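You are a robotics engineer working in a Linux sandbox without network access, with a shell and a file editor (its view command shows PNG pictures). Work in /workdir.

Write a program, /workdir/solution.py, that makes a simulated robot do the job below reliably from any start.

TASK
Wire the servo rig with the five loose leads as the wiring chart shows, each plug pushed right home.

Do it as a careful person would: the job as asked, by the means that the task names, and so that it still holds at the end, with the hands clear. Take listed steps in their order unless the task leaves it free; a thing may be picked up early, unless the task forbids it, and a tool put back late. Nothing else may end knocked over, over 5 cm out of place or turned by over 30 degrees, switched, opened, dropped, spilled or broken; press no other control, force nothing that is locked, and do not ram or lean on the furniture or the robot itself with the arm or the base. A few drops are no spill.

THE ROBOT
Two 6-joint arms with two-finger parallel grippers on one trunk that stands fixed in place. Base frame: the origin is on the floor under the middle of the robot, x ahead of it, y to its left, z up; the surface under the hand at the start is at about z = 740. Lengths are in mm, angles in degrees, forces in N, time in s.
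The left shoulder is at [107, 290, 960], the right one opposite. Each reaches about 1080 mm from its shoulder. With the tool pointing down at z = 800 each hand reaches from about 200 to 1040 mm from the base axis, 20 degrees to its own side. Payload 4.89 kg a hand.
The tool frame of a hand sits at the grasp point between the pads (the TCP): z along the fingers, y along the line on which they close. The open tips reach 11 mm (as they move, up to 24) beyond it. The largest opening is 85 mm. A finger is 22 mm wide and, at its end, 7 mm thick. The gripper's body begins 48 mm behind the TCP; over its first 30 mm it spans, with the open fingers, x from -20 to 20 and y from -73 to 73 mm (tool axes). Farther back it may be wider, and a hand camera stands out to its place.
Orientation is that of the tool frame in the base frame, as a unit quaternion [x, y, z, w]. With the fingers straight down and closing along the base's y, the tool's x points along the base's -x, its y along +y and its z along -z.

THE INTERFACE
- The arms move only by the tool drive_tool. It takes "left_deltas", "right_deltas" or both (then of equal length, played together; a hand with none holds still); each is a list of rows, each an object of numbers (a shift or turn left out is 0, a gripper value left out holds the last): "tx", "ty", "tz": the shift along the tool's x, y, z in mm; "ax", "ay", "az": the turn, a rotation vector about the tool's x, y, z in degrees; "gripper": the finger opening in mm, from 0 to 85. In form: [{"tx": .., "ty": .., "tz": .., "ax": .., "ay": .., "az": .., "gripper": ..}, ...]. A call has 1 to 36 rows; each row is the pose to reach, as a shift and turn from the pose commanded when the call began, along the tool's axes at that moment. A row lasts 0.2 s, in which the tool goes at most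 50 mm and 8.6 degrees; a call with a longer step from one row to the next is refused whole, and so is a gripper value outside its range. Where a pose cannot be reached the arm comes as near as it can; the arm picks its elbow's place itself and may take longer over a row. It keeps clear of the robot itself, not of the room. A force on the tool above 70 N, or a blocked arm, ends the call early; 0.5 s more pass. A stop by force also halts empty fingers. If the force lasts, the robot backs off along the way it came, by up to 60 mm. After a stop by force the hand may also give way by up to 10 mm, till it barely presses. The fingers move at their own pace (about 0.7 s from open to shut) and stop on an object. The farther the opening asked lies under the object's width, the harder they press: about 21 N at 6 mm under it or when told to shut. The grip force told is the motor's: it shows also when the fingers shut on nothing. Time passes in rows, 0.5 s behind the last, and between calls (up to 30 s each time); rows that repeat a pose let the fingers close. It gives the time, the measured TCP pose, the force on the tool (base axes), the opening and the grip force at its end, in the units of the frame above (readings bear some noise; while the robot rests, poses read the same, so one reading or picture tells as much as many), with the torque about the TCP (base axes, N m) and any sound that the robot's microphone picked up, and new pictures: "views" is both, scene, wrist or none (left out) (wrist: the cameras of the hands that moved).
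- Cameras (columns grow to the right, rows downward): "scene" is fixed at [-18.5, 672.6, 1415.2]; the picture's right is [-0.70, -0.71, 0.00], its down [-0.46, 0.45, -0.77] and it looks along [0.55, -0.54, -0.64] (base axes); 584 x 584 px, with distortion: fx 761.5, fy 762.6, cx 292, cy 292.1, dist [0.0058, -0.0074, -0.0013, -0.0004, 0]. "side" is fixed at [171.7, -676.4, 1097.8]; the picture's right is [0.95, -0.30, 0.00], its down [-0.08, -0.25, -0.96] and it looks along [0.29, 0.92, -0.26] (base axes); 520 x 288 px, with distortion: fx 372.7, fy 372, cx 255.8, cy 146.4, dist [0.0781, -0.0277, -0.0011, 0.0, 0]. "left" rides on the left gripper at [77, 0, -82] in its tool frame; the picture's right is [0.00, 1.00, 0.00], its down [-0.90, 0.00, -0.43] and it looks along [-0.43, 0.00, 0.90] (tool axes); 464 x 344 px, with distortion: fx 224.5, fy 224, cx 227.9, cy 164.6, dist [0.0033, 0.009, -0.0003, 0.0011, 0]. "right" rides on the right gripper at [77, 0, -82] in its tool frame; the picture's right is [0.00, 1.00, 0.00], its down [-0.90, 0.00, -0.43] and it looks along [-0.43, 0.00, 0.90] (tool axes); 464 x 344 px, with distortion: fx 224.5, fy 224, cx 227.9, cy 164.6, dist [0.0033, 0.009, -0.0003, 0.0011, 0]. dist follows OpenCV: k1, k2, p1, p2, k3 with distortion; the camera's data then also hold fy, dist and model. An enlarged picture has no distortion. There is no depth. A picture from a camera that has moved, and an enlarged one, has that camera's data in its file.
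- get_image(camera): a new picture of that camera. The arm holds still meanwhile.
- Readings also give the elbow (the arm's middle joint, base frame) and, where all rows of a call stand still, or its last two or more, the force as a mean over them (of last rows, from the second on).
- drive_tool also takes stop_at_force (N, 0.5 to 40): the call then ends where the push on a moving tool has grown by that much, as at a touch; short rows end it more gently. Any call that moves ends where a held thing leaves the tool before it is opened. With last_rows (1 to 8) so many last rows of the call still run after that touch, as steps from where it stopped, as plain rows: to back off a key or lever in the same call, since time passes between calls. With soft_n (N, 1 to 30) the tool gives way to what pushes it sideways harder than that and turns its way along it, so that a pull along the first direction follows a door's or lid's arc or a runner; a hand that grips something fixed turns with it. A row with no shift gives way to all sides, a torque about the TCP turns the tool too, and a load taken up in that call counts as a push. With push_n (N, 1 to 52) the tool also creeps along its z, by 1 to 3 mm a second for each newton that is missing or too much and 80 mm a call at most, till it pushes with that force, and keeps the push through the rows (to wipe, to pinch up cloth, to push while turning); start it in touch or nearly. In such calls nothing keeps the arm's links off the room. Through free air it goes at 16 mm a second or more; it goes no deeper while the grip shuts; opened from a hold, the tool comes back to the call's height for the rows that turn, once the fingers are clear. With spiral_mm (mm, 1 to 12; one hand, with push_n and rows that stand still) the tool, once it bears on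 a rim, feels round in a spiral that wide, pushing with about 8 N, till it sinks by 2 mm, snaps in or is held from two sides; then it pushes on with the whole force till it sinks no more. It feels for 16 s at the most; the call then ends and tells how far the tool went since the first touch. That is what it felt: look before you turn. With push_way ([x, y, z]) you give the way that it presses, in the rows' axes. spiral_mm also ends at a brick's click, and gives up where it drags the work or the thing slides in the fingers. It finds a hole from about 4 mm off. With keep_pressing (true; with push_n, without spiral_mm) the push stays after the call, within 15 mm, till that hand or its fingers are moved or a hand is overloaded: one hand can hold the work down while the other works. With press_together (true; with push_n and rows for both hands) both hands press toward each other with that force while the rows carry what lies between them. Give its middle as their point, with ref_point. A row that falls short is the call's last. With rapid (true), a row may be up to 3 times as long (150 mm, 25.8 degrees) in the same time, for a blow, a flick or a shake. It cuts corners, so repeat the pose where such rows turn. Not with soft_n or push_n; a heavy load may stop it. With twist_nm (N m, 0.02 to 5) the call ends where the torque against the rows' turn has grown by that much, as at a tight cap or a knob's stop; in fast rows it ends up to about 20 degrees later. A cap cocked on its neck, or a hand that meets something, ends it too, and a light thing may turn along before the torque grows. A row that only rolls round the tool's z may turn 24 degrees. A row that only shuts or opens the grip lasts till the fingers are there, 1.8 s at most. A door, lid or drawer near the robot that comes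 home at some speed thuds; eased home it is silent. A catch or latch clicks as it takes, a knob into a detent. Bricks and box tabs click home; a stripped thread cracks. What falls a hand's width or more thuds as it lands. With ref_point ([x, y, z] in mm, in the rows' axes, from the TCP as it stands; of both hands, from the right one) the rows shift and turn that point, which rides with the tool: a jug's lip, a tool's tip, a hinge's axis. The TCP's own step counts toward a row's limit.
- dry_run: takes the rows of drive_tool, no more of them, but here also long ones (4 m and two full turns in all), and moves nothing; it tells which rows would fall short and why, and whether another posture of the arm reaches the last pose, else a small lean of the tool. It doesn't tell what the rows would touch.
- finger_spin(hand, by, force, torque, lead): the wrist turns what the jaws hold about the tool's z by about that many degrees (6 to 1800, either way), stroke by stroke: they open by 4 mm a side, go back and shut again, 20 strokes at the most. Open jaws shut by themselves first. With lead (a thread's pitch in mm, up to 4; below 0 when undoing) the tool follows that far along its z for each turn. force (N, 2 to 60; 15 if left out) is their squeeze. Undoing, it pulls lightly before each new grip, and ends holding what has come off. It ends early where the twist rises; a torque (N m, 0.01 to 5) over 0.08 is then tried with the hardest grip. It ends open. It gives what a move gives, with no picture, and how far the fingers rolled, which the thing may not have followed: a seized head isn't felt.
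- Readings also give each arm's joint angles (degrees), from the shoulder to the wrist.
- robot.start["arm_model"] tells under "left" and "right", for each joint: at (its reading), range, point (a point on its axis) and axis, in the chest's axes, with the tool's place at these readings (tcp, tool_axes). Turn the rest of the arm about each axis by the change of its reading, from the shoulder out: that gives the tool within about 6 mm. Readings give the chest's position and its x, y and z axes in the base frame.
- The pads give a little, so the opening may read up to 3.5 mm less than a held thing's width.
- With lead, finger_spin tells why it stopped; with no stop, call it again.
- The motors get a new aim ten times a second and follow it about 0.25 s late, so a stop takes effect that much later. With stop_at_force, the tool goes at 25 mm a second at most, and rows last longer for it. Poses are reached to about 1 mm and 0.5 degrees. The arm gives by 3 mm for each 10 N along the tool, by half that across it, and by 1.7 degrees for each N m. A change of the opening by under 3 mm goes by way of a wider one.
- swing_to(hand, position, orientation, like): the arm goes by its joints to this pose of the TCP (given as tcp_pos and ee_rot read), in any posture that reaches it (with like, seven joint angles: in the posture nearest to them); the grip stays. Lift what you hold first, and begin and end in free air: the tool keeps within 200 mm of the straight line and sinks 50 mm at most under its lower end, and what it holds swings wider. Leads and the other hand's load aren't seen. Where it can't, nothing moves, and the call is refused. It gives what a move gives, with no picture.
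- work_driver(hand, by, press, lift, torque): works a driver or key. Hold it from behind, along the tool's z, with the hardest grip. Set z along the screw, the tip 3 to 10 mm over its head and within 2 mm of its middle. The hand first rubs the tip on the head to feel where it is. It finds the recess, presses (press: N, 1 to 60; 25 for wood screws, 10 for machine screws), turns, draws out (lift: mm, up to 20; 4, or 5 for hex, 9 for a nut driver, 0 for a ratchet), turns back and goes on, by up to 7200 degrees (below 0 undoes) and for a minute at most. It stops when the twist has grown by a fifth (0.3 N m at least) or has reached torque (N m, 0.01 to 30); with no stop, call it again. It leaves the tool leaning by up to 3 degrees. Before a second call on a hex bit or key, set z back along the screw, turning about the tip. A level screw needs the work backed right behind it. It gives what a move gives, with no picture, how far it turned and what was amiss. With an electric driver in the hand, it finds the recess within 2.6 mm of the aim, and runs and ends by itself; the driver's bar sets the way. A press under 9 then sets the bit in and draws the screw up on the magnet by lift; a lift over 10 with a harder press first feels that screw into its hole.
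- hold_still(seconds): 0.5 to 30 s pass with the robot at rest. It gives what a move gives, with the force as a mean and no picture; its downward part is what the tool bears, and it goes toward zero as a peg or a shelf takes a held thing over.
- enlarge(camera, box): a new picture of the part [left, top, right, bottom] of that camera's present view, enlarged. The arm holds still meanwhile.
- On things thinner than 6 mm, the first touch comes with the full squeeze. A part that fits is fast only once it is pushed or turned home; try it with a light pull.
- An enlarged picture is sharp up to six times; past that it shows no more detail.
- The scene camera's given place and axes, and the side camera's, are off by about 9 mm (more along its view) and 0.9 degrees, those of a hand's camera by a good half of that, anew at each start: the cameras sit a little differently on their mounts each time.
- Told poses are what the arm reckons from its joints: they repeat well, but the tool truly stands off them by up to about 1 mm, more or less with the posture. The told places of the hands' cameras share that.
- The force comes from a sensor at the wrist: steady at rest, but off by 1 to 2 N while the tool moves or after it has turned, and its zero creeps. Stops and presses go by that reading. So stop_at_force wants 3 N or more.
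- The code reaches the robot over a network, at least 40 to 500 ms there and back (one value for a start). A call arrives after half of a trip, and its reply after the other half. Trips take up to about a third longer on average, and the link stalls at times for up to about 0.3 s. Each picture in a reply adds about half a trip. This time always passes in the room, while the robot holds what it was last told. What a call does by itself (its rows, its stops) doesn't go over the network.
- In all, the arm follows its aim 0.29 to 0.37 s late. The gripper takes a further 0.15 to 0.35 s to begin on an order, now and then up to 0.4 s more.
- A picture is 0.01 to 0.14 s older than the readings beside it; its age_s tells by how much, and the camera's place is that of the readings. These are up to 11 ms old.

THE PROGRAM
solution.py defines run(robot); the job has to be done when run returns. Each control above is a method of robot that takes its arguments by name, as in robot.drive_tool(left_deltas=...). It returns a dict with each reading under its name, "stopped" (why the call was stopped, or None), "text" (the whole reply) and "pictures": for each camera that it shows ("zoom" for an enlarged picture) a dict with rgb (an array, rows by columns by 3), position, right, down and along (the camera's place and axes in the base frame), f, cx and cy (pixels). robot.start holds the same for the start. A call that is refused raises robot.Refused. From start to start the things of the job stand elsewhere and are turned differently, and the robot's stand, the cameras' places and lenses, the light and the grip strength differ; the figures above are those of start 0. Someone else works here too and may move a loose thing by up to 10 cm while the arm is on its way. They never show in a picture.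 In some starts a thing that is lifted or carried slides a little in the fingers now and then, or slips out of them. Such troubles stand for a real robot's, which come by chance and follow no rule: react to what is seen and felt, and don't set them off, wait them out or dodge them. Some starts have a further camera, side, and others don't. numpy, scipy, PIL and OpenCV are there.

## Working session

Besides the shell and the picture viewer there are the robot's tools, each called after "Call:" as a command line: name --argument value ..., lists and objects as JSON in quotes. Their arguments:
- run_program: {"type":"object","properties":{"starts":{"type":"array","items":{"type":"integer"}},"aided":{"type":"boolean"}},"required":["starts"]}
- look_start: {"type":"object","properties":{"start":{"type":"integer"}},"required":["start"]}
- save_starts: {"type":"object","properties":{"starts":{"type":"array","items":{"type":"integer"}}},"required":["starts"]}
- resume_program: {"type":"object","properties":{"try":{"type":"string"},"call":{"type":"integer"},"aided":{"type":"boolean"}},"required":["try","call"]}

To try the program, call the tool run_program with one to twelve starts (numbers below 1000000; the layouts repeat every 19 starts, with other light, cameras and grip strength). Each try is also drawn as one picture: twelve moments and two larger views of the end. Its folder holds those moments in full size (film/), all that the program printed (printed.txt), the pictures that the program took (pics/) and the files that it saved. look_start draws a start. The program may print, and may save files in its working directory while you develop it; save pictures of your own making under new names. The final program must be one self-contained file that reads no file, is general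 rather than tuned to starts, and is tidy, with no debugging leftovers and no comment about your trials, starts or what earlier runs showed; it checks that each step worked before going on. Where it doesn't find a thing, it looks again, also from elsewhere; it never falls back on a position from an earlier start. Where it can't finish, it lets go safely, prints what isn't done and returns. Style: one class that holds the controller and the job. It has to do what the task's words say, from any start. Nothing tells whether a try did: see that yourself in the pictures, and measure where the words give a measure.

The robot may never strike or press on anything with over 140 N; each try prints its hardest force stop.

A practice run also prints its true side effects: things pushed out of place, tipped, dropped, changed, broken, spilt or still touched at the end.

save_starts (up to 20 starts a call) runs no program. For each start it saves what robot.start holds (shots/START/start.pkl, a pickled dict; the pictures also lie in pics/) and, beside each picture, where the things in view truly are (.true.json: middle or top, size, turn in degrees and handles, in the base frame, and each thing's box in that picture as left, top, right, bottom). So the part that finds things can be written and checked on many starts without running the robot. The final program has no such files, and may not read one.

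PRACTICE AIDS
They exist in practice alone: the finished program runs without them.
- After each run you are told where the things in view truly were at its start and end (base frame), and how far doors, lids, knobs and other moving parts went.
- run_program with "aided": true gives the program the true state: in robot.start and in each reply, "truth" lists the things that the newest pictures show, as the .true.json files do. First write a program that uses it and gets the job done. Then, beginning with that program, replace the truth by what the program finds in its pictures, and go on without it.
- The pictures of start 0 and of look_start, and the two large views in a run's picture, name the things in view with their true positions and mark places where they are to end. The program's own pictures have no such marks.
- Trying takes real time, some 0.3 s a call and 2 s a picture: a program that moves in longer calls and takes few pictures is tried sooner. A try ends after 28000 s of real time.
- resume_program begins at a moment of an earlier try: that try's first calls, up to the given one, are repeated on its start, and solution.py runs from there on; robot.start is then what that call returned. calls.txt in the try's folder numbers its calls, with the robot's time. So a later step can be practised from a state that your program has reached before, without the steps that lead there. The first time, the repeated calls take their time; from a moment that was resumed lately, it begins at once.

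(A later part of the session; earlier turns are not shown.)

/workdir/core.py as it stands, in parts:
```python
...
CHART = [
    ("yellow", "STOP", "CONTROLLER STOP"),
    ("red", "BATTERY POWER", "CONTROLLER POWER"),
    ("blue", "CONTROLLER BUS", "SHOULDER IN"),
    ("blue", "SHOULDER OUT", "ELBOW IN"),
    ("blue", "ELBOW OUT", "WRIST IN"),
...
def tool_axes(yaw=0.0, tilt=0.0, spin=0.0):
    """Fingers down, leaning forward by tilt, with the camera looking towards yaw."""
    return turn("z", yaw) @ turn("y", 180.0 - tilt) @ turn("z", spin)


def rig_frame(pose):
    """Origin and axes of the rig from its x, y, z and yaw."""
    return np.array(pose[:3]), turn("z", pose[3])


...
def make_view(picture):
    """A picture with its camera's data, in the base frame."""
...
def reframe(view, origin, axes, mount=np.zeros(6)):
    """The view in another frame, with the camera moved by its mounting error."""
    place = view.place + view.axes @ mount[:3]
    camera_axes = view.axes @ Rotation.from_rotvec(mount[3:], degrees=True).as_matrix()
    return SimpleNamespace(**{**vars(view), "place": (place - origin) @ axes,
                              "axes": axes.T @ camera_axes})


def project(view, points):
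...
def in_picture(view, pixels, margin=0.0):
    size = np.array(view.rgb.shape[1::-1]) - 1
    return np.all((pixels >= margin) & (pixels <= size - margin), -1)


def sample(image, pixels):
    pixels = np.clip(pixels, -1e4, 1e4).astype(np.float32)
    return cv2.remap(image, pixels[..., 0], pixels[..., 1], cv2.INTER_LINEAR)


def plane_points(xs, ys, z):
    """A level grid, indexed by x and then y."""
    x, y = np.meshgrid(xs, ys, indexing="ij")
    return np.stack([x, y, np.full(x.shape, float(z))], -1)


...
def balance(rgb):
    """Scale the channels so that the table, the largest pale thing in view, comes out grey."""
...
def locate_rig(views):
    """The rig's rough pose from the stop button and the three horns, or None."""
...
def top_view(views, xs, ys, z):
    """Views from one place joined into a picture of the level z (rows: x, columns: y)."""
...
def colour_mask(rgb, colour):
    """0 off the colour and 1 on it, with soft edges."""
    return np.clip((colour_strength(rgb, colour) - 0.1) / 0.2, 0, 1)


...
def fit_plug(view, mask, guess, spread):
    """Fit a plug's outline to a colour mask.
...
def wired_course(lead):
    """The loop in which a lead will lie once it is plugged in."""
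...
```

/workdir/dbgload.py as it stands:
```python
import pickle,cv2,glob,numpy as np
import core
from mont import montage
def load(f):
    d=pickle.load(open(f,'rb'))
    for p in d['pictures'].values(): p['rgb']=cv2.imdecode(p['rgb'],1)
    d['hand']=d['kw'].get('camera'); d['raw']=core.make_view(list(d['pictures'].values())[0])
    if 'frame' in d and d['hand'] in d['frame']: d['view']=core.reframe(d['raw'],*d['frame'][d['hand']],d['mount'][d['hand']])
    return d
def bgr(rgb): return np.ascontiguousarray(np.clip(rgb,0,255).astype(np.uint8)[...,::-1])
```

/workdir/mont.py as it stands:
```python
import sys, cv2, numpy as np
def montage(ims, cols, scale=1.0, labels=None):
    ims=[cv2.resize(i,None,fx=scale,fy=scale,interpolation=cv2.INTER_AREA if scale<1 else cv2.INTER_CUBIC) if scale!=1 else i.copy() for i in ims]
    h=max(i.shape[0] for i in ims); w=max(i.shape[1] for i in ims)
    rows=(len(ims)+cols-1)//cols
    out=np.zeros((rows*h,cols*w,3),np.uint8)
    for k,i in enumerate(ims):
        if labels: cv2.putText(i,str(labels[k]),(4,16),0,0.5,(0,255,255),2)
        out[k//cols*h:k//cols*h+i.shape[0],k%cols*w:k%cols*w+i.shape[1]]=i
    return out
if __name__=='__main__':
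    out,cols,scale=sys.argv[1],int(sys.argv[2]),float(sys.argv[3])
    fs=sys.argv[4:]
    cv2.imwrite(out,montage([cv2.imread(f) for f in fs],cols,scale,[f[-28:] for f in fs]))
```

```bash
cd /workdir; cat > sv.py <<'E'
"""montage of the surveys of a run: sv.py run [first last] [scale]"""
from dbgload import *
from core import *
import sys
d=sys.argv[1]
fs=sorted(glob.glob(d+'/p*_survey.pkl'))
prs=list(zip(fs[::2],fs[1::2]))
sel=eval(sys.argv[2]) if len(sys.argv)>2 else range(len(prs))
scale=float(sys.argv[3]) if len(sys.argv)>3 else 0.6
y0,y1=(float(sys.argv[4]),float(sys.argv[5])) if len(sys.argv)>5 else (-440,440)
ims=[];lab=[]
for k in sel:
    if k>=len(prs): break
    ds=[load(f) for f in prs[k]]
    st=min(1,1/scale)
    top=top_view([x['view'] for x in ds],np.arange(-300,50.,st),np.arange(y0,y1,st),4.0)
    ims.append(bgr(top.rgb)[::-1,::-1]); lab.append(f"{k} {prs[k][0][-15:-11]} t{ds[0]['reading']['clock']:.0f}")
sc=min(scale,1)
cv2.imwrite('v/a.png',montage(ims,max(1,int(1650//(ims[0].shape[1]*sc))),sc,lab))
E
python3 sv.py runs/008_start1 "range(15)"; cp v/a.png v/b.png; python3 sv.py runs/008_start3 "range(12)"; head -30 runs/008_start1/printed.txt
```

```text
calibrated right True
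calibrated left True
56 SHOULDER IN [-133.  -54.    7.   11.    0.] 3 2.0 28 room 28.8
  hover [-1.3  0.3  0.   0.2  0. ] 1.0
  down [ 0.5  0.  -0.1] [-0.3 -0.4  0.5]
  width 16.1
  push -3.0 [-5.4 -0.5 -1.5] [-7.6 -1.6 -1.8] 
  push 7.5 [-1.5 -0.4 -0.5] [-27.2  -2.4   5.6] 
100 SHOULDER IN [-63. -64.   7.  14.   0.] 3 2.0 28 room 30.2
  hover [-1.1 -0.6  0.   0.7  0. ] 1.0
  down [-0.1 -0.2  0.8] [-0.2  0.2  0.9]
  width 16.1
  push -3.0 [-5.2 -0.4 -0.1] [-8.3 -1.  -0.3] 
  push 7.5 [ 0.3 -0.2  0.1] [-24.   -3.6   5.3] heard: snap
136 CONTROLLER BUS [-127.   37.    7.   55.    0.] 3 2.0 28 room 30.4
  hover [-0.9 -0.7  0.   0.3  0. ] 1.0
  down [-0.2  0.7  0.1] [0.3 0.5 0.1]
  width 16.1
  push -3.0 [-5.2 -0.3 -0.1] [-6.6 -2.1  0.5] 
  push 7.5 [ 0.4 -0.3 -0.1] [-22.8  -2.4   3.1] heard: snap
174 WRIST IN [ -49. -214.    7.  -14.    0.] 3 2.0 28 room 25.5
  hover [-1.2 -0.6  0.  -0.4  0. ] 1.0
  down [ 0.1 -0.1 -0.2] [ 0.3 -0.7  0.1]
  width 16.1
  push -3.0 [-5.5  0.  -0.3] [-5.9 -1.7  2.2] 
  push 7.5 [ 0.3 -0.1 -0.1] [-23.3  -3.    6.2] heard: snap
214 ELBOW OUT [ -58. -199.    7.   19.    0.] 3 2.0 28 room 28.7
  hover [-0.5 -0.3  0.   0.8  0. ] 1.0
  down [-0.3  0.1 -0. ] [0.9 0.2 0.5]
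  width 16.1
```

View /workdir/v/b.png

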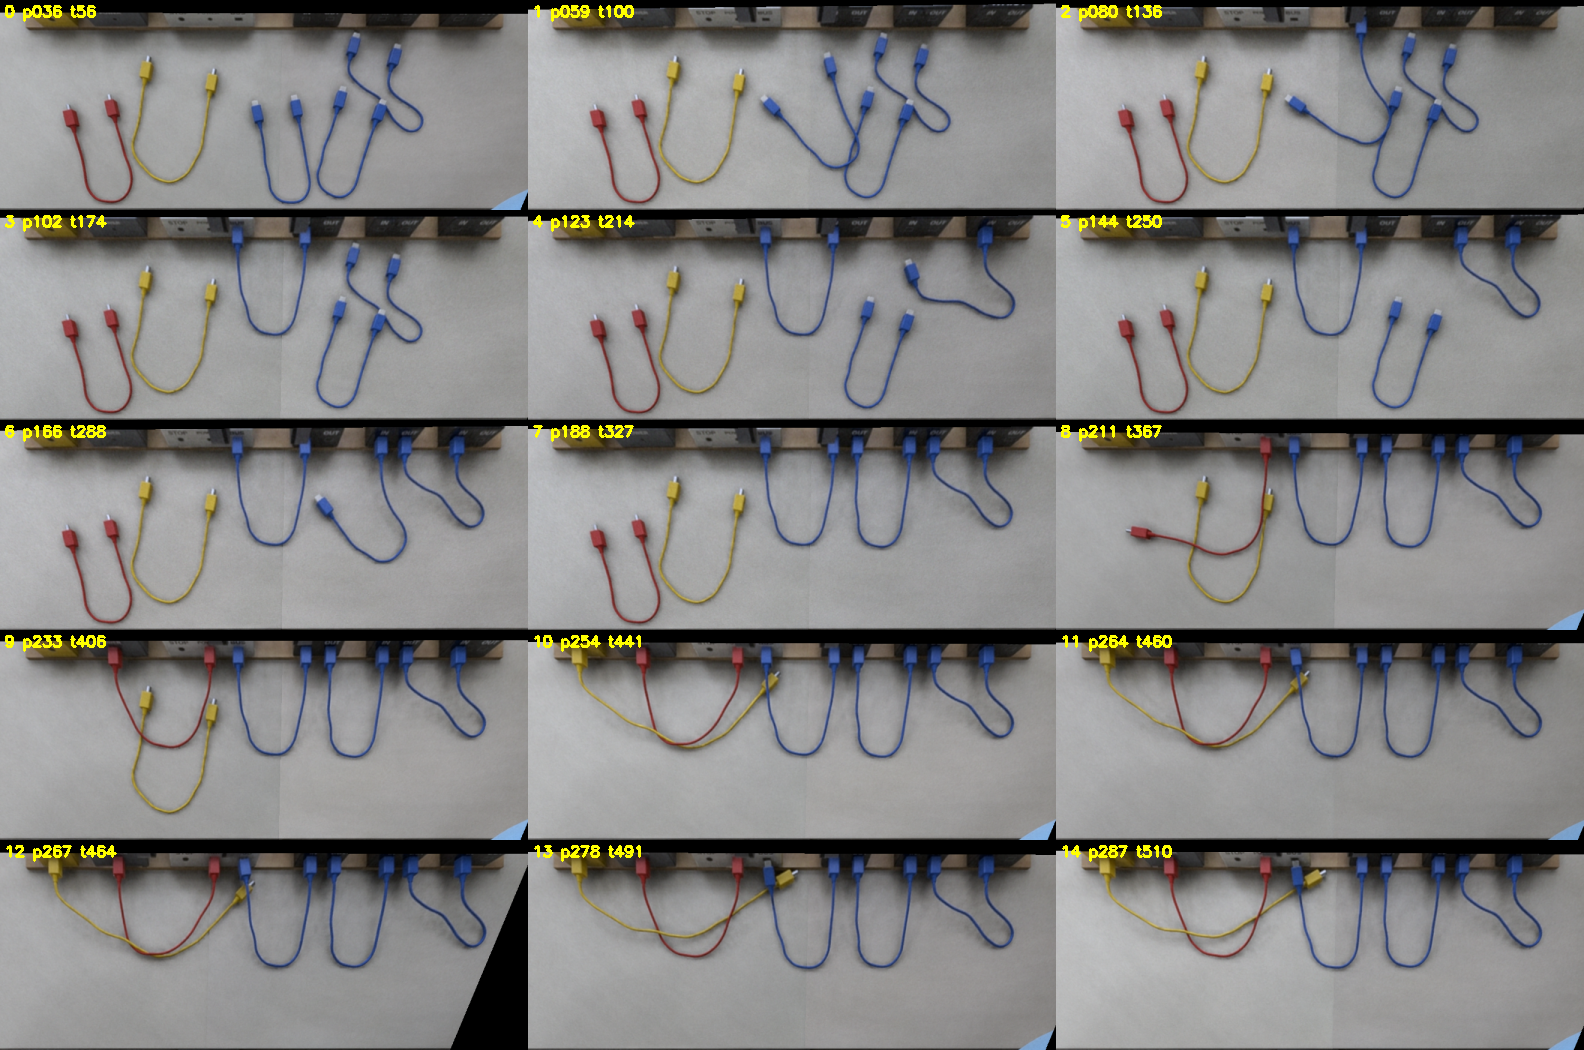

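View /workdir/v/a.png

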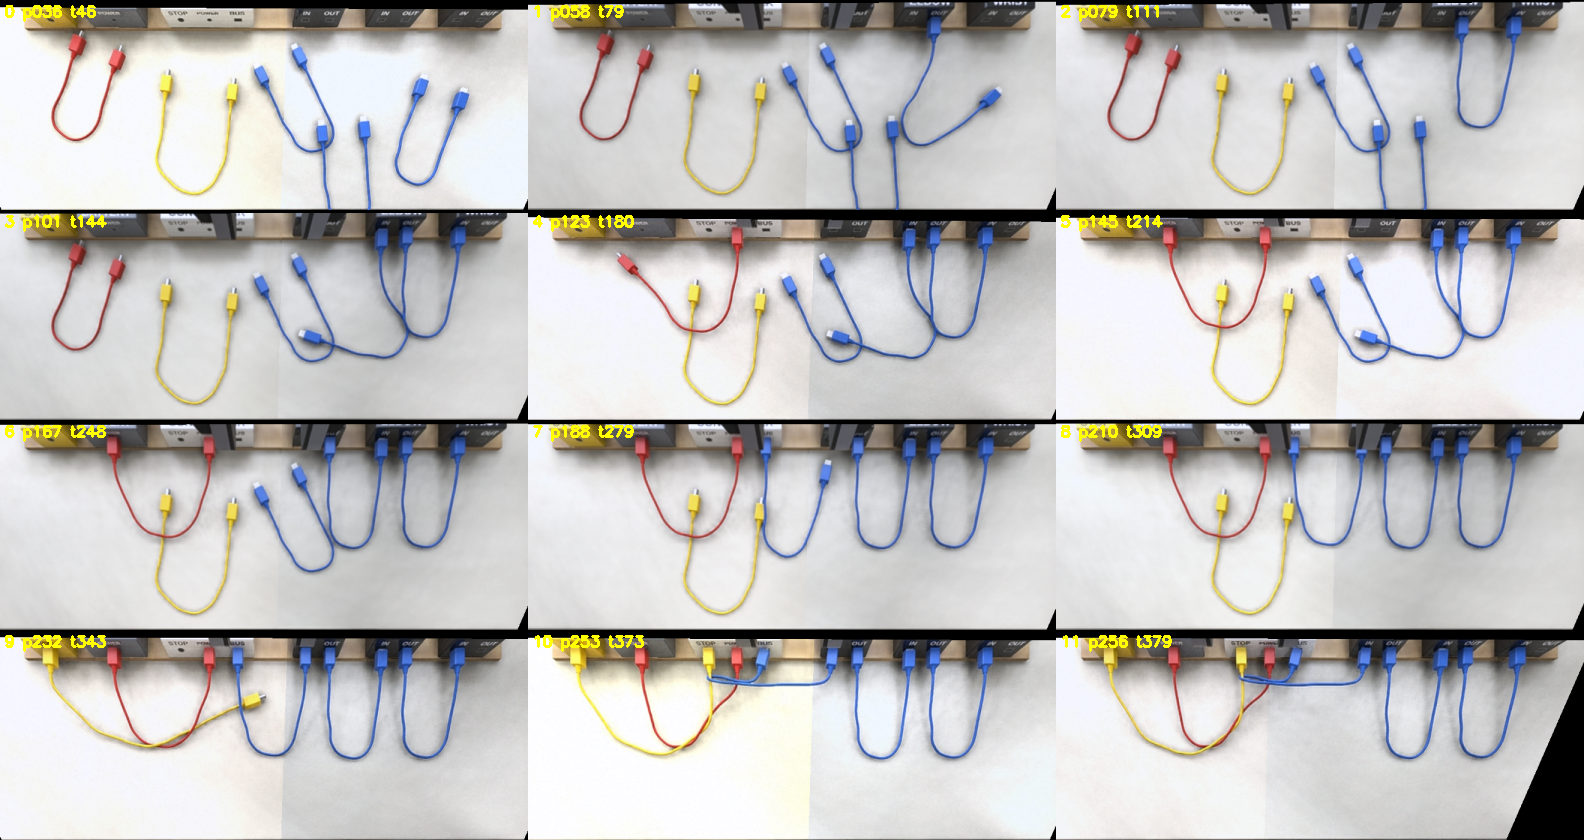

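```bash
cd /workdir; cat > tr.py <<'E'
from dbgload import *
from core import *
import sys
np.set_printoptions(suppress=True,precision=1)
d=sys.argv[1]; y=float(sys.argv[2])
for f in sorted(glob.glob(d+'/p*.pkl')):
    if 'calib' in f: continue
    x=load(f)
    T=[t for t in x.get('truth',[]) if 'plug' in t['name'] and abs(t['centre'][1]-y)<8 and t['centre'][2]>755]
    for t in T: print(f[-20:],t['centre'],t['yaw'],t['tilt'],x['reading'][x['hand']+'_tcp_pos'])
E
python3 tr.py runs/008_start3 -186 | head -20; sed -n 95,104p runs/008_start3/calls.txt | cut -c1-400; python3 tr.py runs/008_start1 -116 | head -8;  sed -n 48,58p runs/008_start1/calls.txt | cut -c1-400
```

```text
3/p093_held_view.pkl [524.0, -186.0, 764.0] -90.0 107 [521.9, -185.0, 789.3]
start3/p099_wire.pkl [544.0, -186.0, 768.0] -90.0 96 [550.0, -185.0, 858.9]
art3/p101_survey.pkl [544.0, -186.0, 768.0] -90.0 96 [344.9, 0.1, 1138.2]
art3/p102_survey.pkl [544.0, -186.0, 768.0] -90.0 96 [344.9, 0.1, 1138.2]
start3/p105_pick.pkl [544.0, -186.0, 768.0] -90.0 96 [506.6, 243.0, 834.8]
3/p110_held_view.pkl [544.0, -186.0, 768.0] -90.0 96 [506.9, 242.1, 764.4]
3/p115_held_view.pkl [544.0, -186.0, 768.0] -90.0 96 [520.6, 84.3, 787.5]
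start3/p121_wire.pkl [544.0, -186.0, 768.0] -90.0 96 [551.7, 84.0, 856.9]
art3/p123_survey.pkl [544.0, -186.0, 768.0] -90.0 96 [346.7, 0.3, 1137.4]
art3/p124_survey.pkl [544.0, -186.0, 768.0] -90.0 96 [346.7, 0.3, 1137.4]
start3/p126_pick.pkl [544.0, -186.0, 768.0] -90.0 96 [513.7, 266.7, 836.1]
3/p131_held_view.pkl [544.0, -186.0, 768.0] -90.0 96 [514.6, 266.3, 765.0]
3/p137_held_view.pkl [544.0, -186.0, 768.0] -90.0 96 [518.3, 233.0, 787.7]
start3/p143_wire.pkl [544.0, -186.0, 768.0] -90.0 96 [548.4, 233.4, 857.9]
art3/p145_survey.pkl [544.0, -186.0, 768.0] -90.0 96 [345.5, 1.5, 1138.1]
art3/p146_survey.pkl [544.0, -186.0, 768.0] -90.0 96 [345.5, 1.5, 1138.1]
start3/p149_pick.pkl [544.0, -186.0, 768.0] -90.0 96 [392.8, -82.9, 836.8]
3/p154_held_view.pkl [544.0, -186.0, 768.0] -90.0 96 [393.4, -82.0, 766.6]
3/p159_held_view.pkl [544.0, -186.0, 768.0] -89.0 96 [521.0, -102.9, 789.5]
start3/p165_wire.pkl [544.0, -186.0, 768.0] -89.0 96 [549.7, -103.3, 858.5]
95 137.5 s drive_tool
96 138.5 s drive_tool
97 140.2 s drive_tool
98 141.7 s drive_tool
99 141.8 s enlarge
100 144.5 s drive_tool
101 144.5 s enlarge
102 144.7 s enlarge
103 154.7 s drive_tool
104 157.2 s drive_tool
1/p050_held_view.pkl [474.0, -116.0, 765.0] -90.0 108 [471.3, -115.5, 789.1]
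1/p072_held_view.pkl [474.0, -115.0, 770.0] -90.0 90 [470.7, -114.9, 788.9]
start1/p078_wire.pkl [496.0, -116.0, 770.0] -90.0 90 [499.2, -115.5, 858.5]
art1/p080_survey.pkl [496.0, -116.0, 770.0] -90.0 90 [295.9, -50.4, 1138.9]
art1/p081_survey.pkl [496.0, -116.0, 770.0] -90.0 90 [295.9, -50.4, 1138.9]
start1/p083_pick.pkl [496.0, -116.0, 770.0] -90.0 90 [380.1, -15.6, 837.6]
1/p088_held_view.pkl [496.0, -116.0, 770.0] -90.0 90 [379.4, -15.2, 766.6]
1/p094_held_view.pkl [496.0, -116.0, 770.0] -90.0 90 [470.8, -8.4, 790.4]
48 82.1 s drive_tool
49 83.8 s drive_tool
50 84.0 s enlarge
51 86.3 s drive_tool
52 88.2 s drive_tool
53 89.4 s drive_tool
54 91.6 s drive_tool
55 93.4 s drive_tool
56 94.9 s drive_tool
57 96.8 s drive_tool
58 99.5 s drive_tool
```

```bash
cd /workdir; cat > hv.py <<'E'
from dbgload import *
import sys
d=sys.argv[1]; fs=[f for f in sorted(glob.glob(d+'/p*.pkl')) if any(k in f for k in sys.argv[2].split(','))]
a,b=int(sys.argv[3]),int(sys.argv[4]); sc=float(sys.argv[5]) if len(sys.argv)>5 else 0.7
fs=[f for f in fs if a<=int(f.split('/p')[-1][:3])<=b]
ims=[bgr(load(f)['raw'].rgb) for f in fs]
cv2.imwrite('v/a.png',montage(ims,int(1650//(464*sc)),sc,[f.split('/')[-1][:-4] for f in fs]))
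E
python3 hv.py runs/008_start3 pick,held,wire 58 145 0.85
```

```text
(no output)
```

View /workdir/v/a.png

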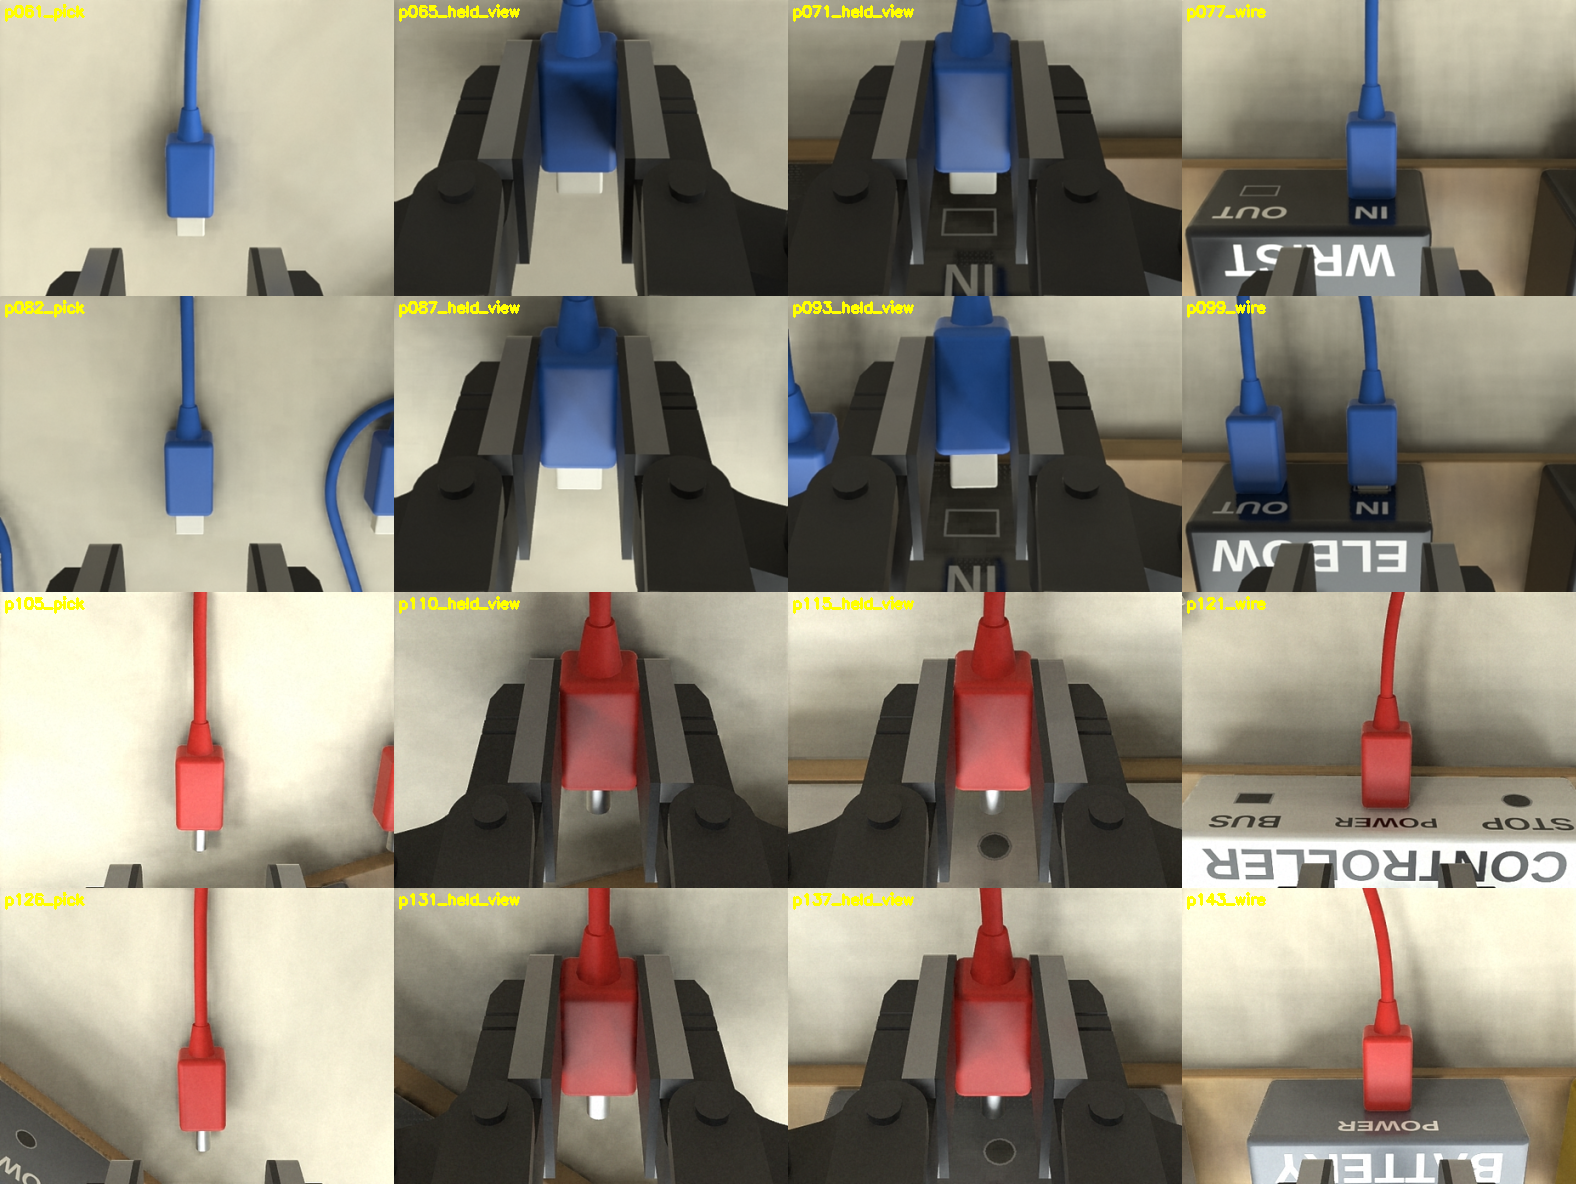

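```bash
cd /workdir; cat > lay.py <<'E'
from dbgload import *
from core import *
import json
ims=[]
for s in range(19):
    st=pickle.load(open(f'shots/{s}/start.pkl','rb'))
    T=[]
    for c in ('left','right','scene','side'):
        try: T+=json.load(open(f'shots/{s}/pics/000_{c}.true.json'))['things'] if 0 else []
        except: pass
    views=[make_view(st['pictures'][h]) for h in ('left','right')]
    pose=locate_rig(views)
    if pose is None:
        j=json.load(open(f'shots/{s}/pics/000_scene.true.json')); j=j if isinstance(j,list) else list(j.values())[-1]
        b=[t for t in j if 'button' in t['name']]
        pose=np.array([b[0]['centre'][0]-39,b[0]['centre'][1]-335,740,0]) if b else np.array([560,0,740,0])
    vs=[reframe(v,*rig_frame(pose)) for v in views]
    xs,ys=np.arange(-330,20.,1.5),np.arange(-420,420.,1.5)
    P=plane_points(xs,ys,4); rgb=np.zeros(P.shape,np.float32); best=np.full(P.shape[:2],1e9)
    for v in vs:
        px=project(v,P); d=np.abs(P[...,1]-v.place[1])+1e6*~in_picture(v,px)+1e3*(px[...,1]>185)
        m=(d<best)&(d<1e6); rgb[m]=sample(balance(v.rgb),px)[m]; best=np.minimum(best,d)
    im=bgr(rgb)
    for c,a,b in CHART:
        L=SimpleNamespace(colour=c,ends=[SimpleNamespace(goal=a),SimpleNamespace(goal=b)])
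        cv2.polylines(im,[((wired_course(L)[:,::-1]-[ys[0],xs[0]])/1.5).astype(np.int32)],False,(0,160,0),1)
    ims.append(im[::-1,::-1])
cv2.imwrite('v/a.png',montage(ims,3,1,list(range(19))))
E
python3 lay.py
```

```text
(no output)
```

View /workdir/v/a.png

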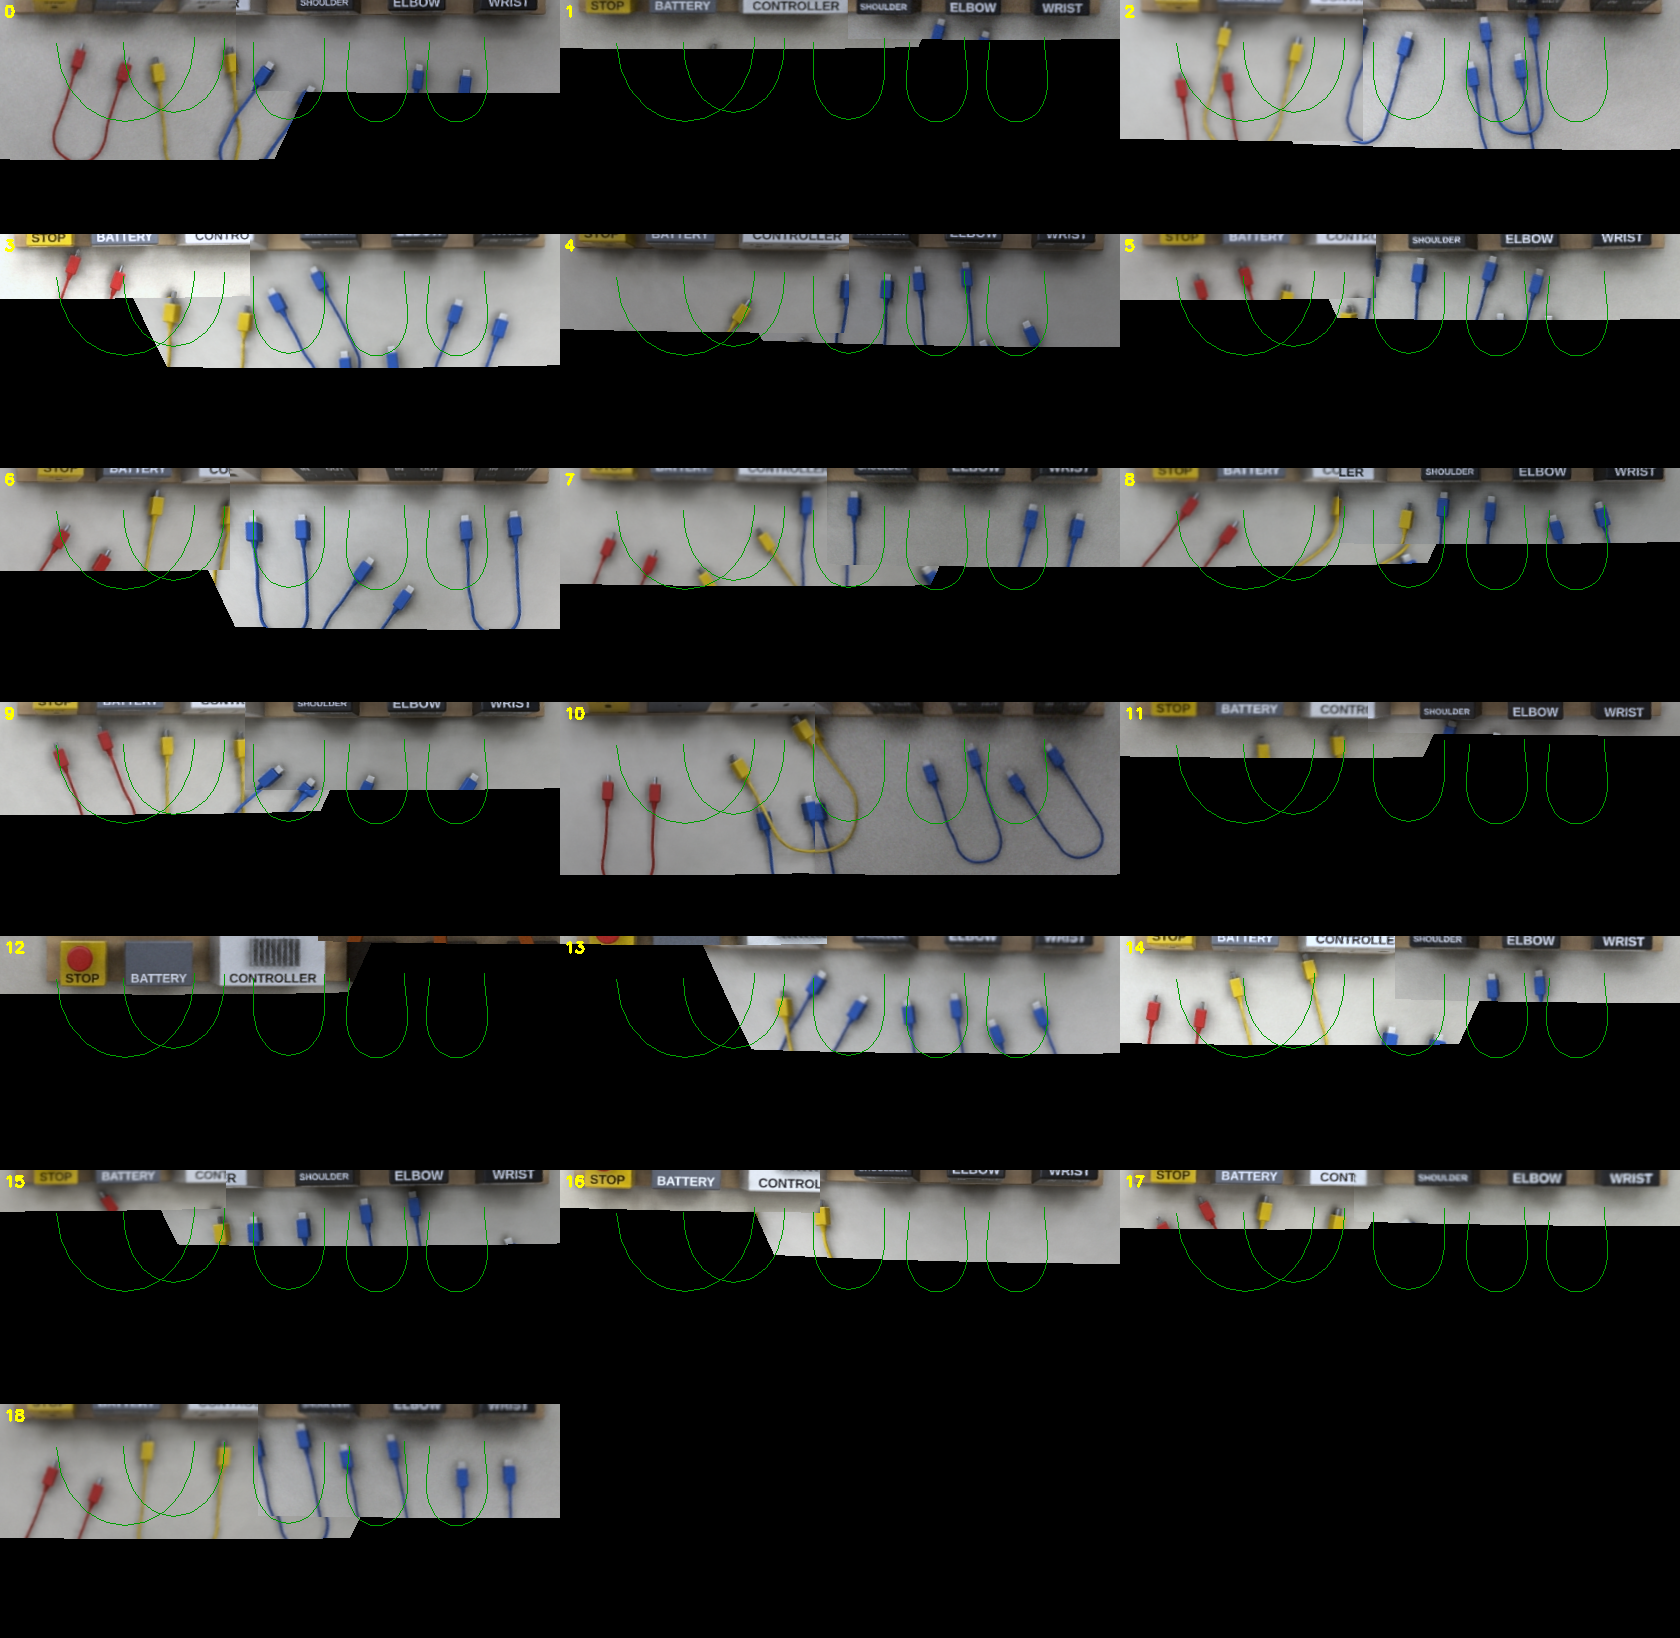

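```bash
cd /workdir; cat > t4.py <<'E'
from dbgload import *
from core import *
import sys,time
np.set_printoptions(suppress=True,precision=1,linewidth=200,sign=' ',floatmode='fixed')
def tool(x):
    h=x['hand']; r=x['reading']; o,A=x['frame'][h]
    return (np.array(r[h+'_tcp_pos'])-o)@A, A.T@Rotation.from_quat(r[h+'_ee_rot']).as_matrix()
for d in sys.argv[1:]:
  for f in sorted(glob.glob(d+'/p*.pkl')):
    if not ('held' in f or 'wire' in f): continue
    x=load(f); p,R=tool(x); o,A=x['frame'][x['hand']]
    T=min((t for t in x['truth'] if 'plug' in t['name']),key=lambda t:np.linalg.norm((np.array(t['centre'])-o)@A-p-[0,0,-17 if 'held' in f else -88]))
    c=T['name'].split()[0]; tc=(np.array(T['centre'])-o)@A
    if 'held' in f:
        L=R@tool_axes().T
        v=reframe(x['view'],p,L); m=colour_mask(v.rgb,c)
        t=time.time()
        pose,cov=fit_plug(v,m,[3,0,-19,0,0],(3,1,3,2,8))
        p2,cov2=fit_plug(v,m,[3,0,-19,0,0],(3,1,0,2,0))
        print(f[-18:-4],c[:3],'true',(tc-p)@L,90-T['tilt'],'fit',pose,round(cov,2),'| x only',p2[:2],round(cov2,2),round(time.time()-t,2))
    else:
        v=x['view']; m=colour_mask(balance(v.rgb),c)
        g=[-13,tc[1],30,0,0]
        pose,cov=fit_plug(v,m,g,(2,2,0,3,0)); p3,cov3=fit_plug(v,m,g,(2,2,2,3,5))
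        print('      ',f[-13:-4],c[:3],'true',T['centre'][0]-round(o[0]),T['centre'][2],90-T['tilt'],'fit',pose,round(cov,2),p3)
E
python3 t4.py runs/008_start1 runs/008_start3
```

```text
p045_held_view blu true [  2.9   0.4 -19.3] 0 fit [ -0.9   0.5 -15.5   1.0 -29.7] 1.0 | x only [ 2.5  0.5] 1.0 0.63
p050_held_view blu true [  2.6  -0.5 -24.1] -18 fit [  0.1   0.4 -19.5   1.3 -26.4] 0.99 | x only [ 0.1  0.4] 0.99 0.69
p067_held_view blu true [  3.1  -0.2 -19.0] 0 fit [ -0.4   0.2 -15.1   0.5 -30.0] 0.99 | x only [ 3.3  0.2] 1.0 1.22
p072_held_view blu true [  3.3  -0.1 -18.9] 0 fit [  1.1   0.1 -15.7   0.9   1.1] 0.99 | x only [ 3.7  0.2] 1.0 0.66
       p078_wire blu true -13.0 770.0 0 fit [-12.7 -66.0  30.0   0.1   0.0] 1.0 [-17.6 -66.2  42.5   0.2  -6.6]
p088_held_view blu true [  1.9  -0.6 -19.6] 0 fit [  2.4  -0.1 -19.8   0.3 -18.6] 1.0 | x only [ 2.3 -0.1] 1.0 0.64
p094_held_view blu true [  3.3   0.4 -19.4] 0 fit [ -0.7   0.5 -14.5   0.1 -43.0] 1.0 | x only [ 2.6  0.6] 1.0 0.6
       p100_wire blu true -13.0 770.0 0 fit [-13.2  39.9  30.0  -0.2   0.0] 1.0 [-16.6  39.8  37.5  -0.2 -10.6]
p110_held_view blu true [  3.2  -0.5 -19.3] 0 fit [ -0.2   0.7 -15.6   1.1 -29.2] 0.95 | x only [ 3.2  0.7] 0.95 0.6
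p115_held_view blu true [  2.7  -0.6 -19.0] 0 fit [ -0.0   0.4 -15.5   0.7 -29.2] 0.97 | x only [ 3.4  0.4] 0.98 0.69
       p121_wire blu true -13.0 770.0 0 fit [ -12.5 -305.7   30.0    0.1    0.0] 1.0 [ -17.6 -306.0   43.1    0.1   -6.4]
p130_held_view blu true [  3.2  -0.5 -19.5] -1 fit [  0.1   0.5 -16.1   0.6 -28.8] 0.99 | x only [ 3.0  0.5] 0.99 1.57
p136_held_view blu true [  2.7  -0.3 -19.8] -1 fit [ -0.2   0.6 -15.9   0.7 -29.3] 0.98 | x only [ 2.8  0.7] 0.99 1.35
       p142_wire blu true -13.0 770.0 0 fit [ -12.6 -223.9   30.0    0.1    0.0] 1.0 [ -17.6 -224.0   42.8    0.3   -6.2]
p152_held_view blu true [  3.0  -0.1 -20.2] 0 fit [ -0.2   0.3 -16.8   0.7 -29.2] 0.99 | x only [ 2.1  0.3] 0.99 1.03
p158_held_view blu true [  3.1  -0.4 -19.8] 0 fit [  0.2   0.3 -16.3   0.4 -29.4] 0.99 | x only [ 3.0  0.3] 0.99 1.64
       p164_wire blu true -13.0 770.0 0 fit [ -12.8 -185.9   30.0    0.2    0.0] 1.0 [ -17.7 -186.1   42.8    0.2   -6.2]
p174_held_view blu true [  2.4  -0.6 -19.6] 0 fit [  0.9   0.3 -17.3   0.2 -27.3] 1.0 | x only [ 2.8  0.3] 1.0 0.94
p180_held_view blu true [  2.9   0.1 -19.4] 0 fit [  0.7   0.2 -15.8   0.7   2.1] 0.99 | x only [ 3.2  0.2] 1.0 0.85
       p186_wire blu true -13.0 770.0 0 fit [ -12.7 -104.1   30.0   -0.0    0.0] 1.0 [ -18.0 -104.4   43.5    0.0   -6.1]
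p197_held_view red true [  2.0   0.5 -19.5] 0 fit [  0.9   1.1 -18.4   0.4 -27.9] 0.99 | x only [ 2.1  1.0] 0.99 0.83
p203_held_view red true [  2.0   0.4 -18.9] 0 fit [ -0.2   1.0 -16.7  -0.2 -31.7] 1.0 | x only [ 2.4  1.1] 0.99 0.74
       p209_wire red true -14.0 770.0 0 fit [-13.1  85.3  30.0  -0.1   0.0] 1.0 [-15.8  85.3  35.6  -0.2 -10.7]
p219_held_view red true [  2.3   0.2 -19.2] 0 fit [  3.9  -0.1 -21.3  -0.2 -12.7] 0.99 | x only [ 2.4 -0.1] 0.99 0.79
p225_held_view red true [  1.5  -0.2 -19.5] -2 fit [ -0.5   1.1 -16.3   0.3 -29.9] 0.99 | x only [ 2.2  1.2] 1.0 0.71
       p231_wire red true -14.0 769.0 -2 fit [-13.3 235.4  30.0   0.2   0.0] 1.0 [-16.7 235.3  37.2   0.2  -9.4]
p240_held_view yel true [  3.1  -0.1 -18.9] 0 fit [ -2.5   1.3 -11.9   0.3 -44.2] 0.99 | x only [ 3.0  1.3] 1.0 0.68
p246_held_view yel true [  2.4  -0.2 -19.2] 0 fit [ -3.6   1.0  -3.7   1.2 -18.6] 0.93 | x only [ 3.6  1.0] 1.0 1.12
       p252_wire yel true -14.0 770.0 0 fit [-11.5 335.5  30.0   0.2   0.0] 1.0 [-28.7 335.0  74.8   0.9 -17.6]
p044_held_view blu true [  1.9  -0.4 -19.9] 0 fit [ -0.9   0.8 -15.9   0.4 -27.4] 1.0 | x only [ 2.2  0.8] 1.0 1.17
p050_held_view blu true [  1.7  -0.9 -20.3] 0 fit [ -1.0   1.0 -14.9   0.7 -29.3] 1.0 | x only [ 2.9  0.9] 1.0 0.68
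       p056_wire blu true -13.0 770.0 0 fit [ -12.4 -223.6   30.0   -0.3    0.0] 1.0 [ -16.5 -223.5   42.3   -0.2   -4.4]
p065_held_view blu true [  2.9   0.0 -20.2] 0 fit [  2.6   1.1 -19.4   0.0 -16.1] 1.0 | x only [ 2.8  1.1] 1.0 0.67
p071_held_view blu true [  2.5  -0.8 -20.2] -1 fit [  0.1   0.4 -14.4  -0.9   6.8] 0.99 | x only [ 3.4  0.4] 1.0 0.74
       p077_wire blu true -13.0 770.0 0 fit [ -12.6 -305.5   30.0   -0.0    0.0] 1.0 [ -16.9 -305.3   42.8    0.1   -4.3]
p087_held_view blu true [  2.6  -1.2 -19.7] 0 fit [  0.9   0.5 -15.6  -0.0   3.7] 1.0 | x only [ 3.4  0.4] 1.0 0.74
p093_held_view blu true [  2.0  -1.0 -25.3] -17 fit [  0.4   1.2 -19.7   1.6 -25.9] 0.99 | x only [ 0.4  1.1] 0.99 0.68
       p099_wire blu true -15.0 768.0 -6 fit [ -15.7 -185.7   30.0    0.3    0.0] 1.0 [ -17.7 -185.6   34.5    0.6  -11.7]
p110_held_view red true [  2.1   0.6 -17.4] 0 fit [  0.1  -0.3 -16.1  -0.1 -30.4] 1.0 | x only [ 3.2 -0.3] 1.0 0.67
p115_held_view red true [  2.3   0.7 -17.5] 0 fit [ -0.2  -0.7 -14.2  -0.9 -44.5] 0.99 | x only [ 3.6 -0.7] 1.0 0.91
       p121_wire red true -13.0 770.0 0 fit [-12.9  85.0  30.0   0.1   0.0] 1.0 [-15.6  85.0  35.8  -0.0  -9.5]
p131_held_view red true [  5.0   0.3 -18.0] 0 fit [  2.8  -1.1 -17.1  -0.5 -31.1] 0.99 | x only [ 5.1 -1.1] 1.0 0.81
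p137_held_view red true [  4.8   1.1 -17.7] 0 fit [  1.6  -0.4 -13.6   1.1 -45.2] 1.0 | x only [ 6.0 -0.4] 1.0 0.74
       p143_wire red true -13.0 770.0 -1 fit [-12.8 235.2  30.0   0.0   0.0] 1.0 [-16.3 235.1  37.4   0.1  -9.0]
p154_held_view blu true [  2.0  -0.0 -19.6] 0 fit [  1.8   0.3 -17.7   1.0 -22.2] 1.0 | x only [ 3.5  0.3] 1.0 0.68
p159_held_view blu true [  3.0  -0.2 -19.5] 0 fit [ -0.3   0.8 -13.5   0.2   8.6] 0.99 | x only [ 3.6  0.9] 1.0 1.56
       p165_wire blu true -13.0 770.0 0 fit [ -12.5 -103.6   30.0    0.2    0.0] 1.0 [ -16.9 -103.4   43.3    0.4   -4.5]
p175_held_view blu true [  1.7  -0.7 -20.1] 0 fit [ -0.7   0.7 -15.2   0.3 -29.2] 1.0 | x only [ 2.9  0.7] 1.0 0.89
p180_held_view blu true [  2.3  -0.3 -20.1] 0 fit [ -0.9   0.8 -13.7   0.3 -42.2] 0.99 | x only [ 2.9  0.8] 1.0 1.0
       p186_wire blu true -13.0 770.0 0 fit [-12.8  40.2  30.0   0.0   0.0] 1.0 [-16.1  40.3  37.7   0.2  -9.3]
p196_held_view blu true [  3.4  -0.6 -20.4] 0 fit [  1.5   0.8 -16.5   0.6   2.7] 1.0 | x only [ 3.3  0.8] 1.0 0.97
p202_held_view blu true [  3.1  -0.2 -20.6] 0 fit [  0.1   0.6 -14.5  -0.7   7.4] 0.99 | x only [ 3.3  0.7] 1.0 0.99
       p208_wire blu true -13.0 770.0 0 fit [-11.8 -65.8  30.0   0.1   0.0] 1.0 [-16.6 -65.5  43.2   0.3  -4.7]
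p218_held_view yel true [  2.7   0.2 -17.8] 0 fit [ -3.2  -0.5 -11.2  -0.7 -44.3] 0.99 | x only [ 3.1 -0.5] 1.0 1.02
p224_held_view yel true [  1.8   0.4 -17.6] 0 fit [ -5.1  -0.7  -1.9   0.3 -19.3] 0.94 | x only [ 3.4 -0.6] 1.0 1.35
       p230_wire yel true -13.0 770.0 0 fit [-11.8 335.1  30.0  -0.1   0.0] 1.0 [-28.9 335.2  77.0   1.6 -18.3]
p239_held_view yel true [  2.4   0.6 -17.9] 0 fit [ -1.7   0.7 -14.8   0.7 -30.2] 0.83 | x only [ 2.6  0.6] 0.82 0.99
p245_held_view yel true [  2.2   0.5 -17.8] 0 fit [ -1.2  -0.3 -13.5   2.3   5.1] 0.99 | x only [ 3.1  0.0] 1.0 1.06
       p251_wire yel true -13.0 770.0 0 fit [-12.8 129.7  30.0   2.3   0.0] 1.0 [-16.1 129.7  37.2   2.6  -5.8]
```

```bash
cd /workdir; cat > t4.py <<'E'
from dbgload import *
from core import *
import sys,time
np.set_printoptions(suppress=True,precision=1,linewidth=200,sign=' ',floatmode='fixed')
def tool(x):
    h=x['hand']; r=x['reading']; o,A=x['frame'][h]
    return (np.array(r[h+'_tcp_pos'])-o)@A, A.T@Rotation.from_quat(r[h+'_ee_rot']).as_matrix()
def rear(v,c,g):
    row=int(project(v,np.array(g[:3],float))[1])
    v=SimpleNamespace(**{**vars(v),'rgb':v.rgb[:row]})
    return fit_plug(v,colour_mask(v.rgb,c),g,(3,1,0,0,0))
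for d in sys.argv[1:]:
  line=''
  for f in sorted(glob.glob(d+'/p*.pkl')):
    if not ('held' in f or 'wire' in f): continue
    x=load(f); p,R=tool(x); o,A=x['frame'][x['hand']]
    T=min((t for t in x['truth'] if 'plug' in t['name']),key=lambda t:np.linalg.norm((np.array(t['centre'])-o)@A-p-[0,0,-17 if 'held' in f else -88]))
    c=T['name'].split()[0]; tc=(np.array(T['centre'])-o)@A
    if 'held' in f:
        L=R@tool_axes().T
        v=reframe(x['view'],p,L)
        pose,cov=rear(v,c,[3,0,-19,0,0])
        line+=f" {f[-18:-14]} {c[:3]} p{90-T['tilt']:3d} x{pose[0]:5.1f} c{cov:.2f} |"
    else:
        v=x['view']; v.rgb=balance(v.rgb)
        pose,cov=rear(v,c,[-13,tc[1],30,0,0])
        print(line,'seated',90-T['tilt'],round(pose[0],1),round(cov,2)); line=''
E
python3 t4.py runs/008_start1 runs/008_start3
```

```text
 p045 blu p  0 x  2.1 c1.00 | p050 blu p-18 x  0.7 c0.99 | p067 blu p  0 x  2.9 c1.00 | p072 blu p  0 x  3.3 c1.00 | seated 0 -14.8 0.98
 p088 blu p  0 x  2.1 c1.00 | p094 blu p  0 x  2.4 c1.00 | seated 0 -14.9 0.98
 p110 blu p  0 x  2.8 c0.97 | p115 blu p  0 x  3.0 c0.99 | seated 0 -14.7 0.99
 p130 blu p -1 x  2.7 c0.99 | p136 blu p -1 x  2.6 c0.99 | seated 0 -14.5 0.99
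 p152 blu p  0 x  2.1 c1.00 | p158 blu p  0 x  2.8 c1.00 | seated 0 -14.9 0.98
 p174 blu p  0 x  2.7 c1.00 | p180 blu p  0 x  2.9 c1.00 | seated 0 -15.2 0.97
 p197 red p  0 x  1.7 c1.00 | p203 red p  0 x  2.1 c0.99 | seated 0 -14.4 0.99
 p219 red p  0 x  2.2 c0.99 | p225 red p -2 x  1.9 c1.00 | seated -2 -15.5 0.97
 p240 yel p  0 x  1.7 c0.99 | p246 yel p  0 x  2.3 c0.99 | seated 0 -15.0 0.98
 p044 blu p  0 x  1.9 c1.00 | p050 blu p  0 x  2.5 c1.00 | seated 0 -14.5 0.98
 p065 blu p  0 x  2.5 c1.00 | p071 blu p -1 x  3.1 c1.00 | seated 0 -14.7 0.98
 p087 blu p  0 x  3.0 c1.00 | p093 blu p-17 x  1.2 c0.99 | seated -6 -17.2 0.98
 p110 red p  0 x  2.8 c1.00 | p115 red p  0 x  3.2 c1.00 | seated 0 -14.5 0.99
 p131 red p  0 x  4.1 c0.99 | p137 red p  0 x  4.6 c0.98 | seated -1 -14.4 0.98
 p154 blu p  0 x  3.1 c1.00 | p159 blu p  0 x  3.3 c1.00 | seated 0 -14.4 0.99
 p175 blu p  0 x  2.6 c1.00 | p180 blu p  0 x  2.5 c1.00 | seated 0 -14.5 0.99
 p196 blu p  0 x  2.9 c1.00 | p202 blu p  0 x  3.0 c1.00 | seated 0 -14.4 0.98
 p218 yel p  0 x  1.7 c1.00 | p224 yel p  0 x  2.6 c1.00 | seated 0 -14.8 0.98
 p239 yel p  0 x  1.5 c0.68 | p245 yel p  0 x  2.5 c0.99 | seated 0 -13.7 1.0
```

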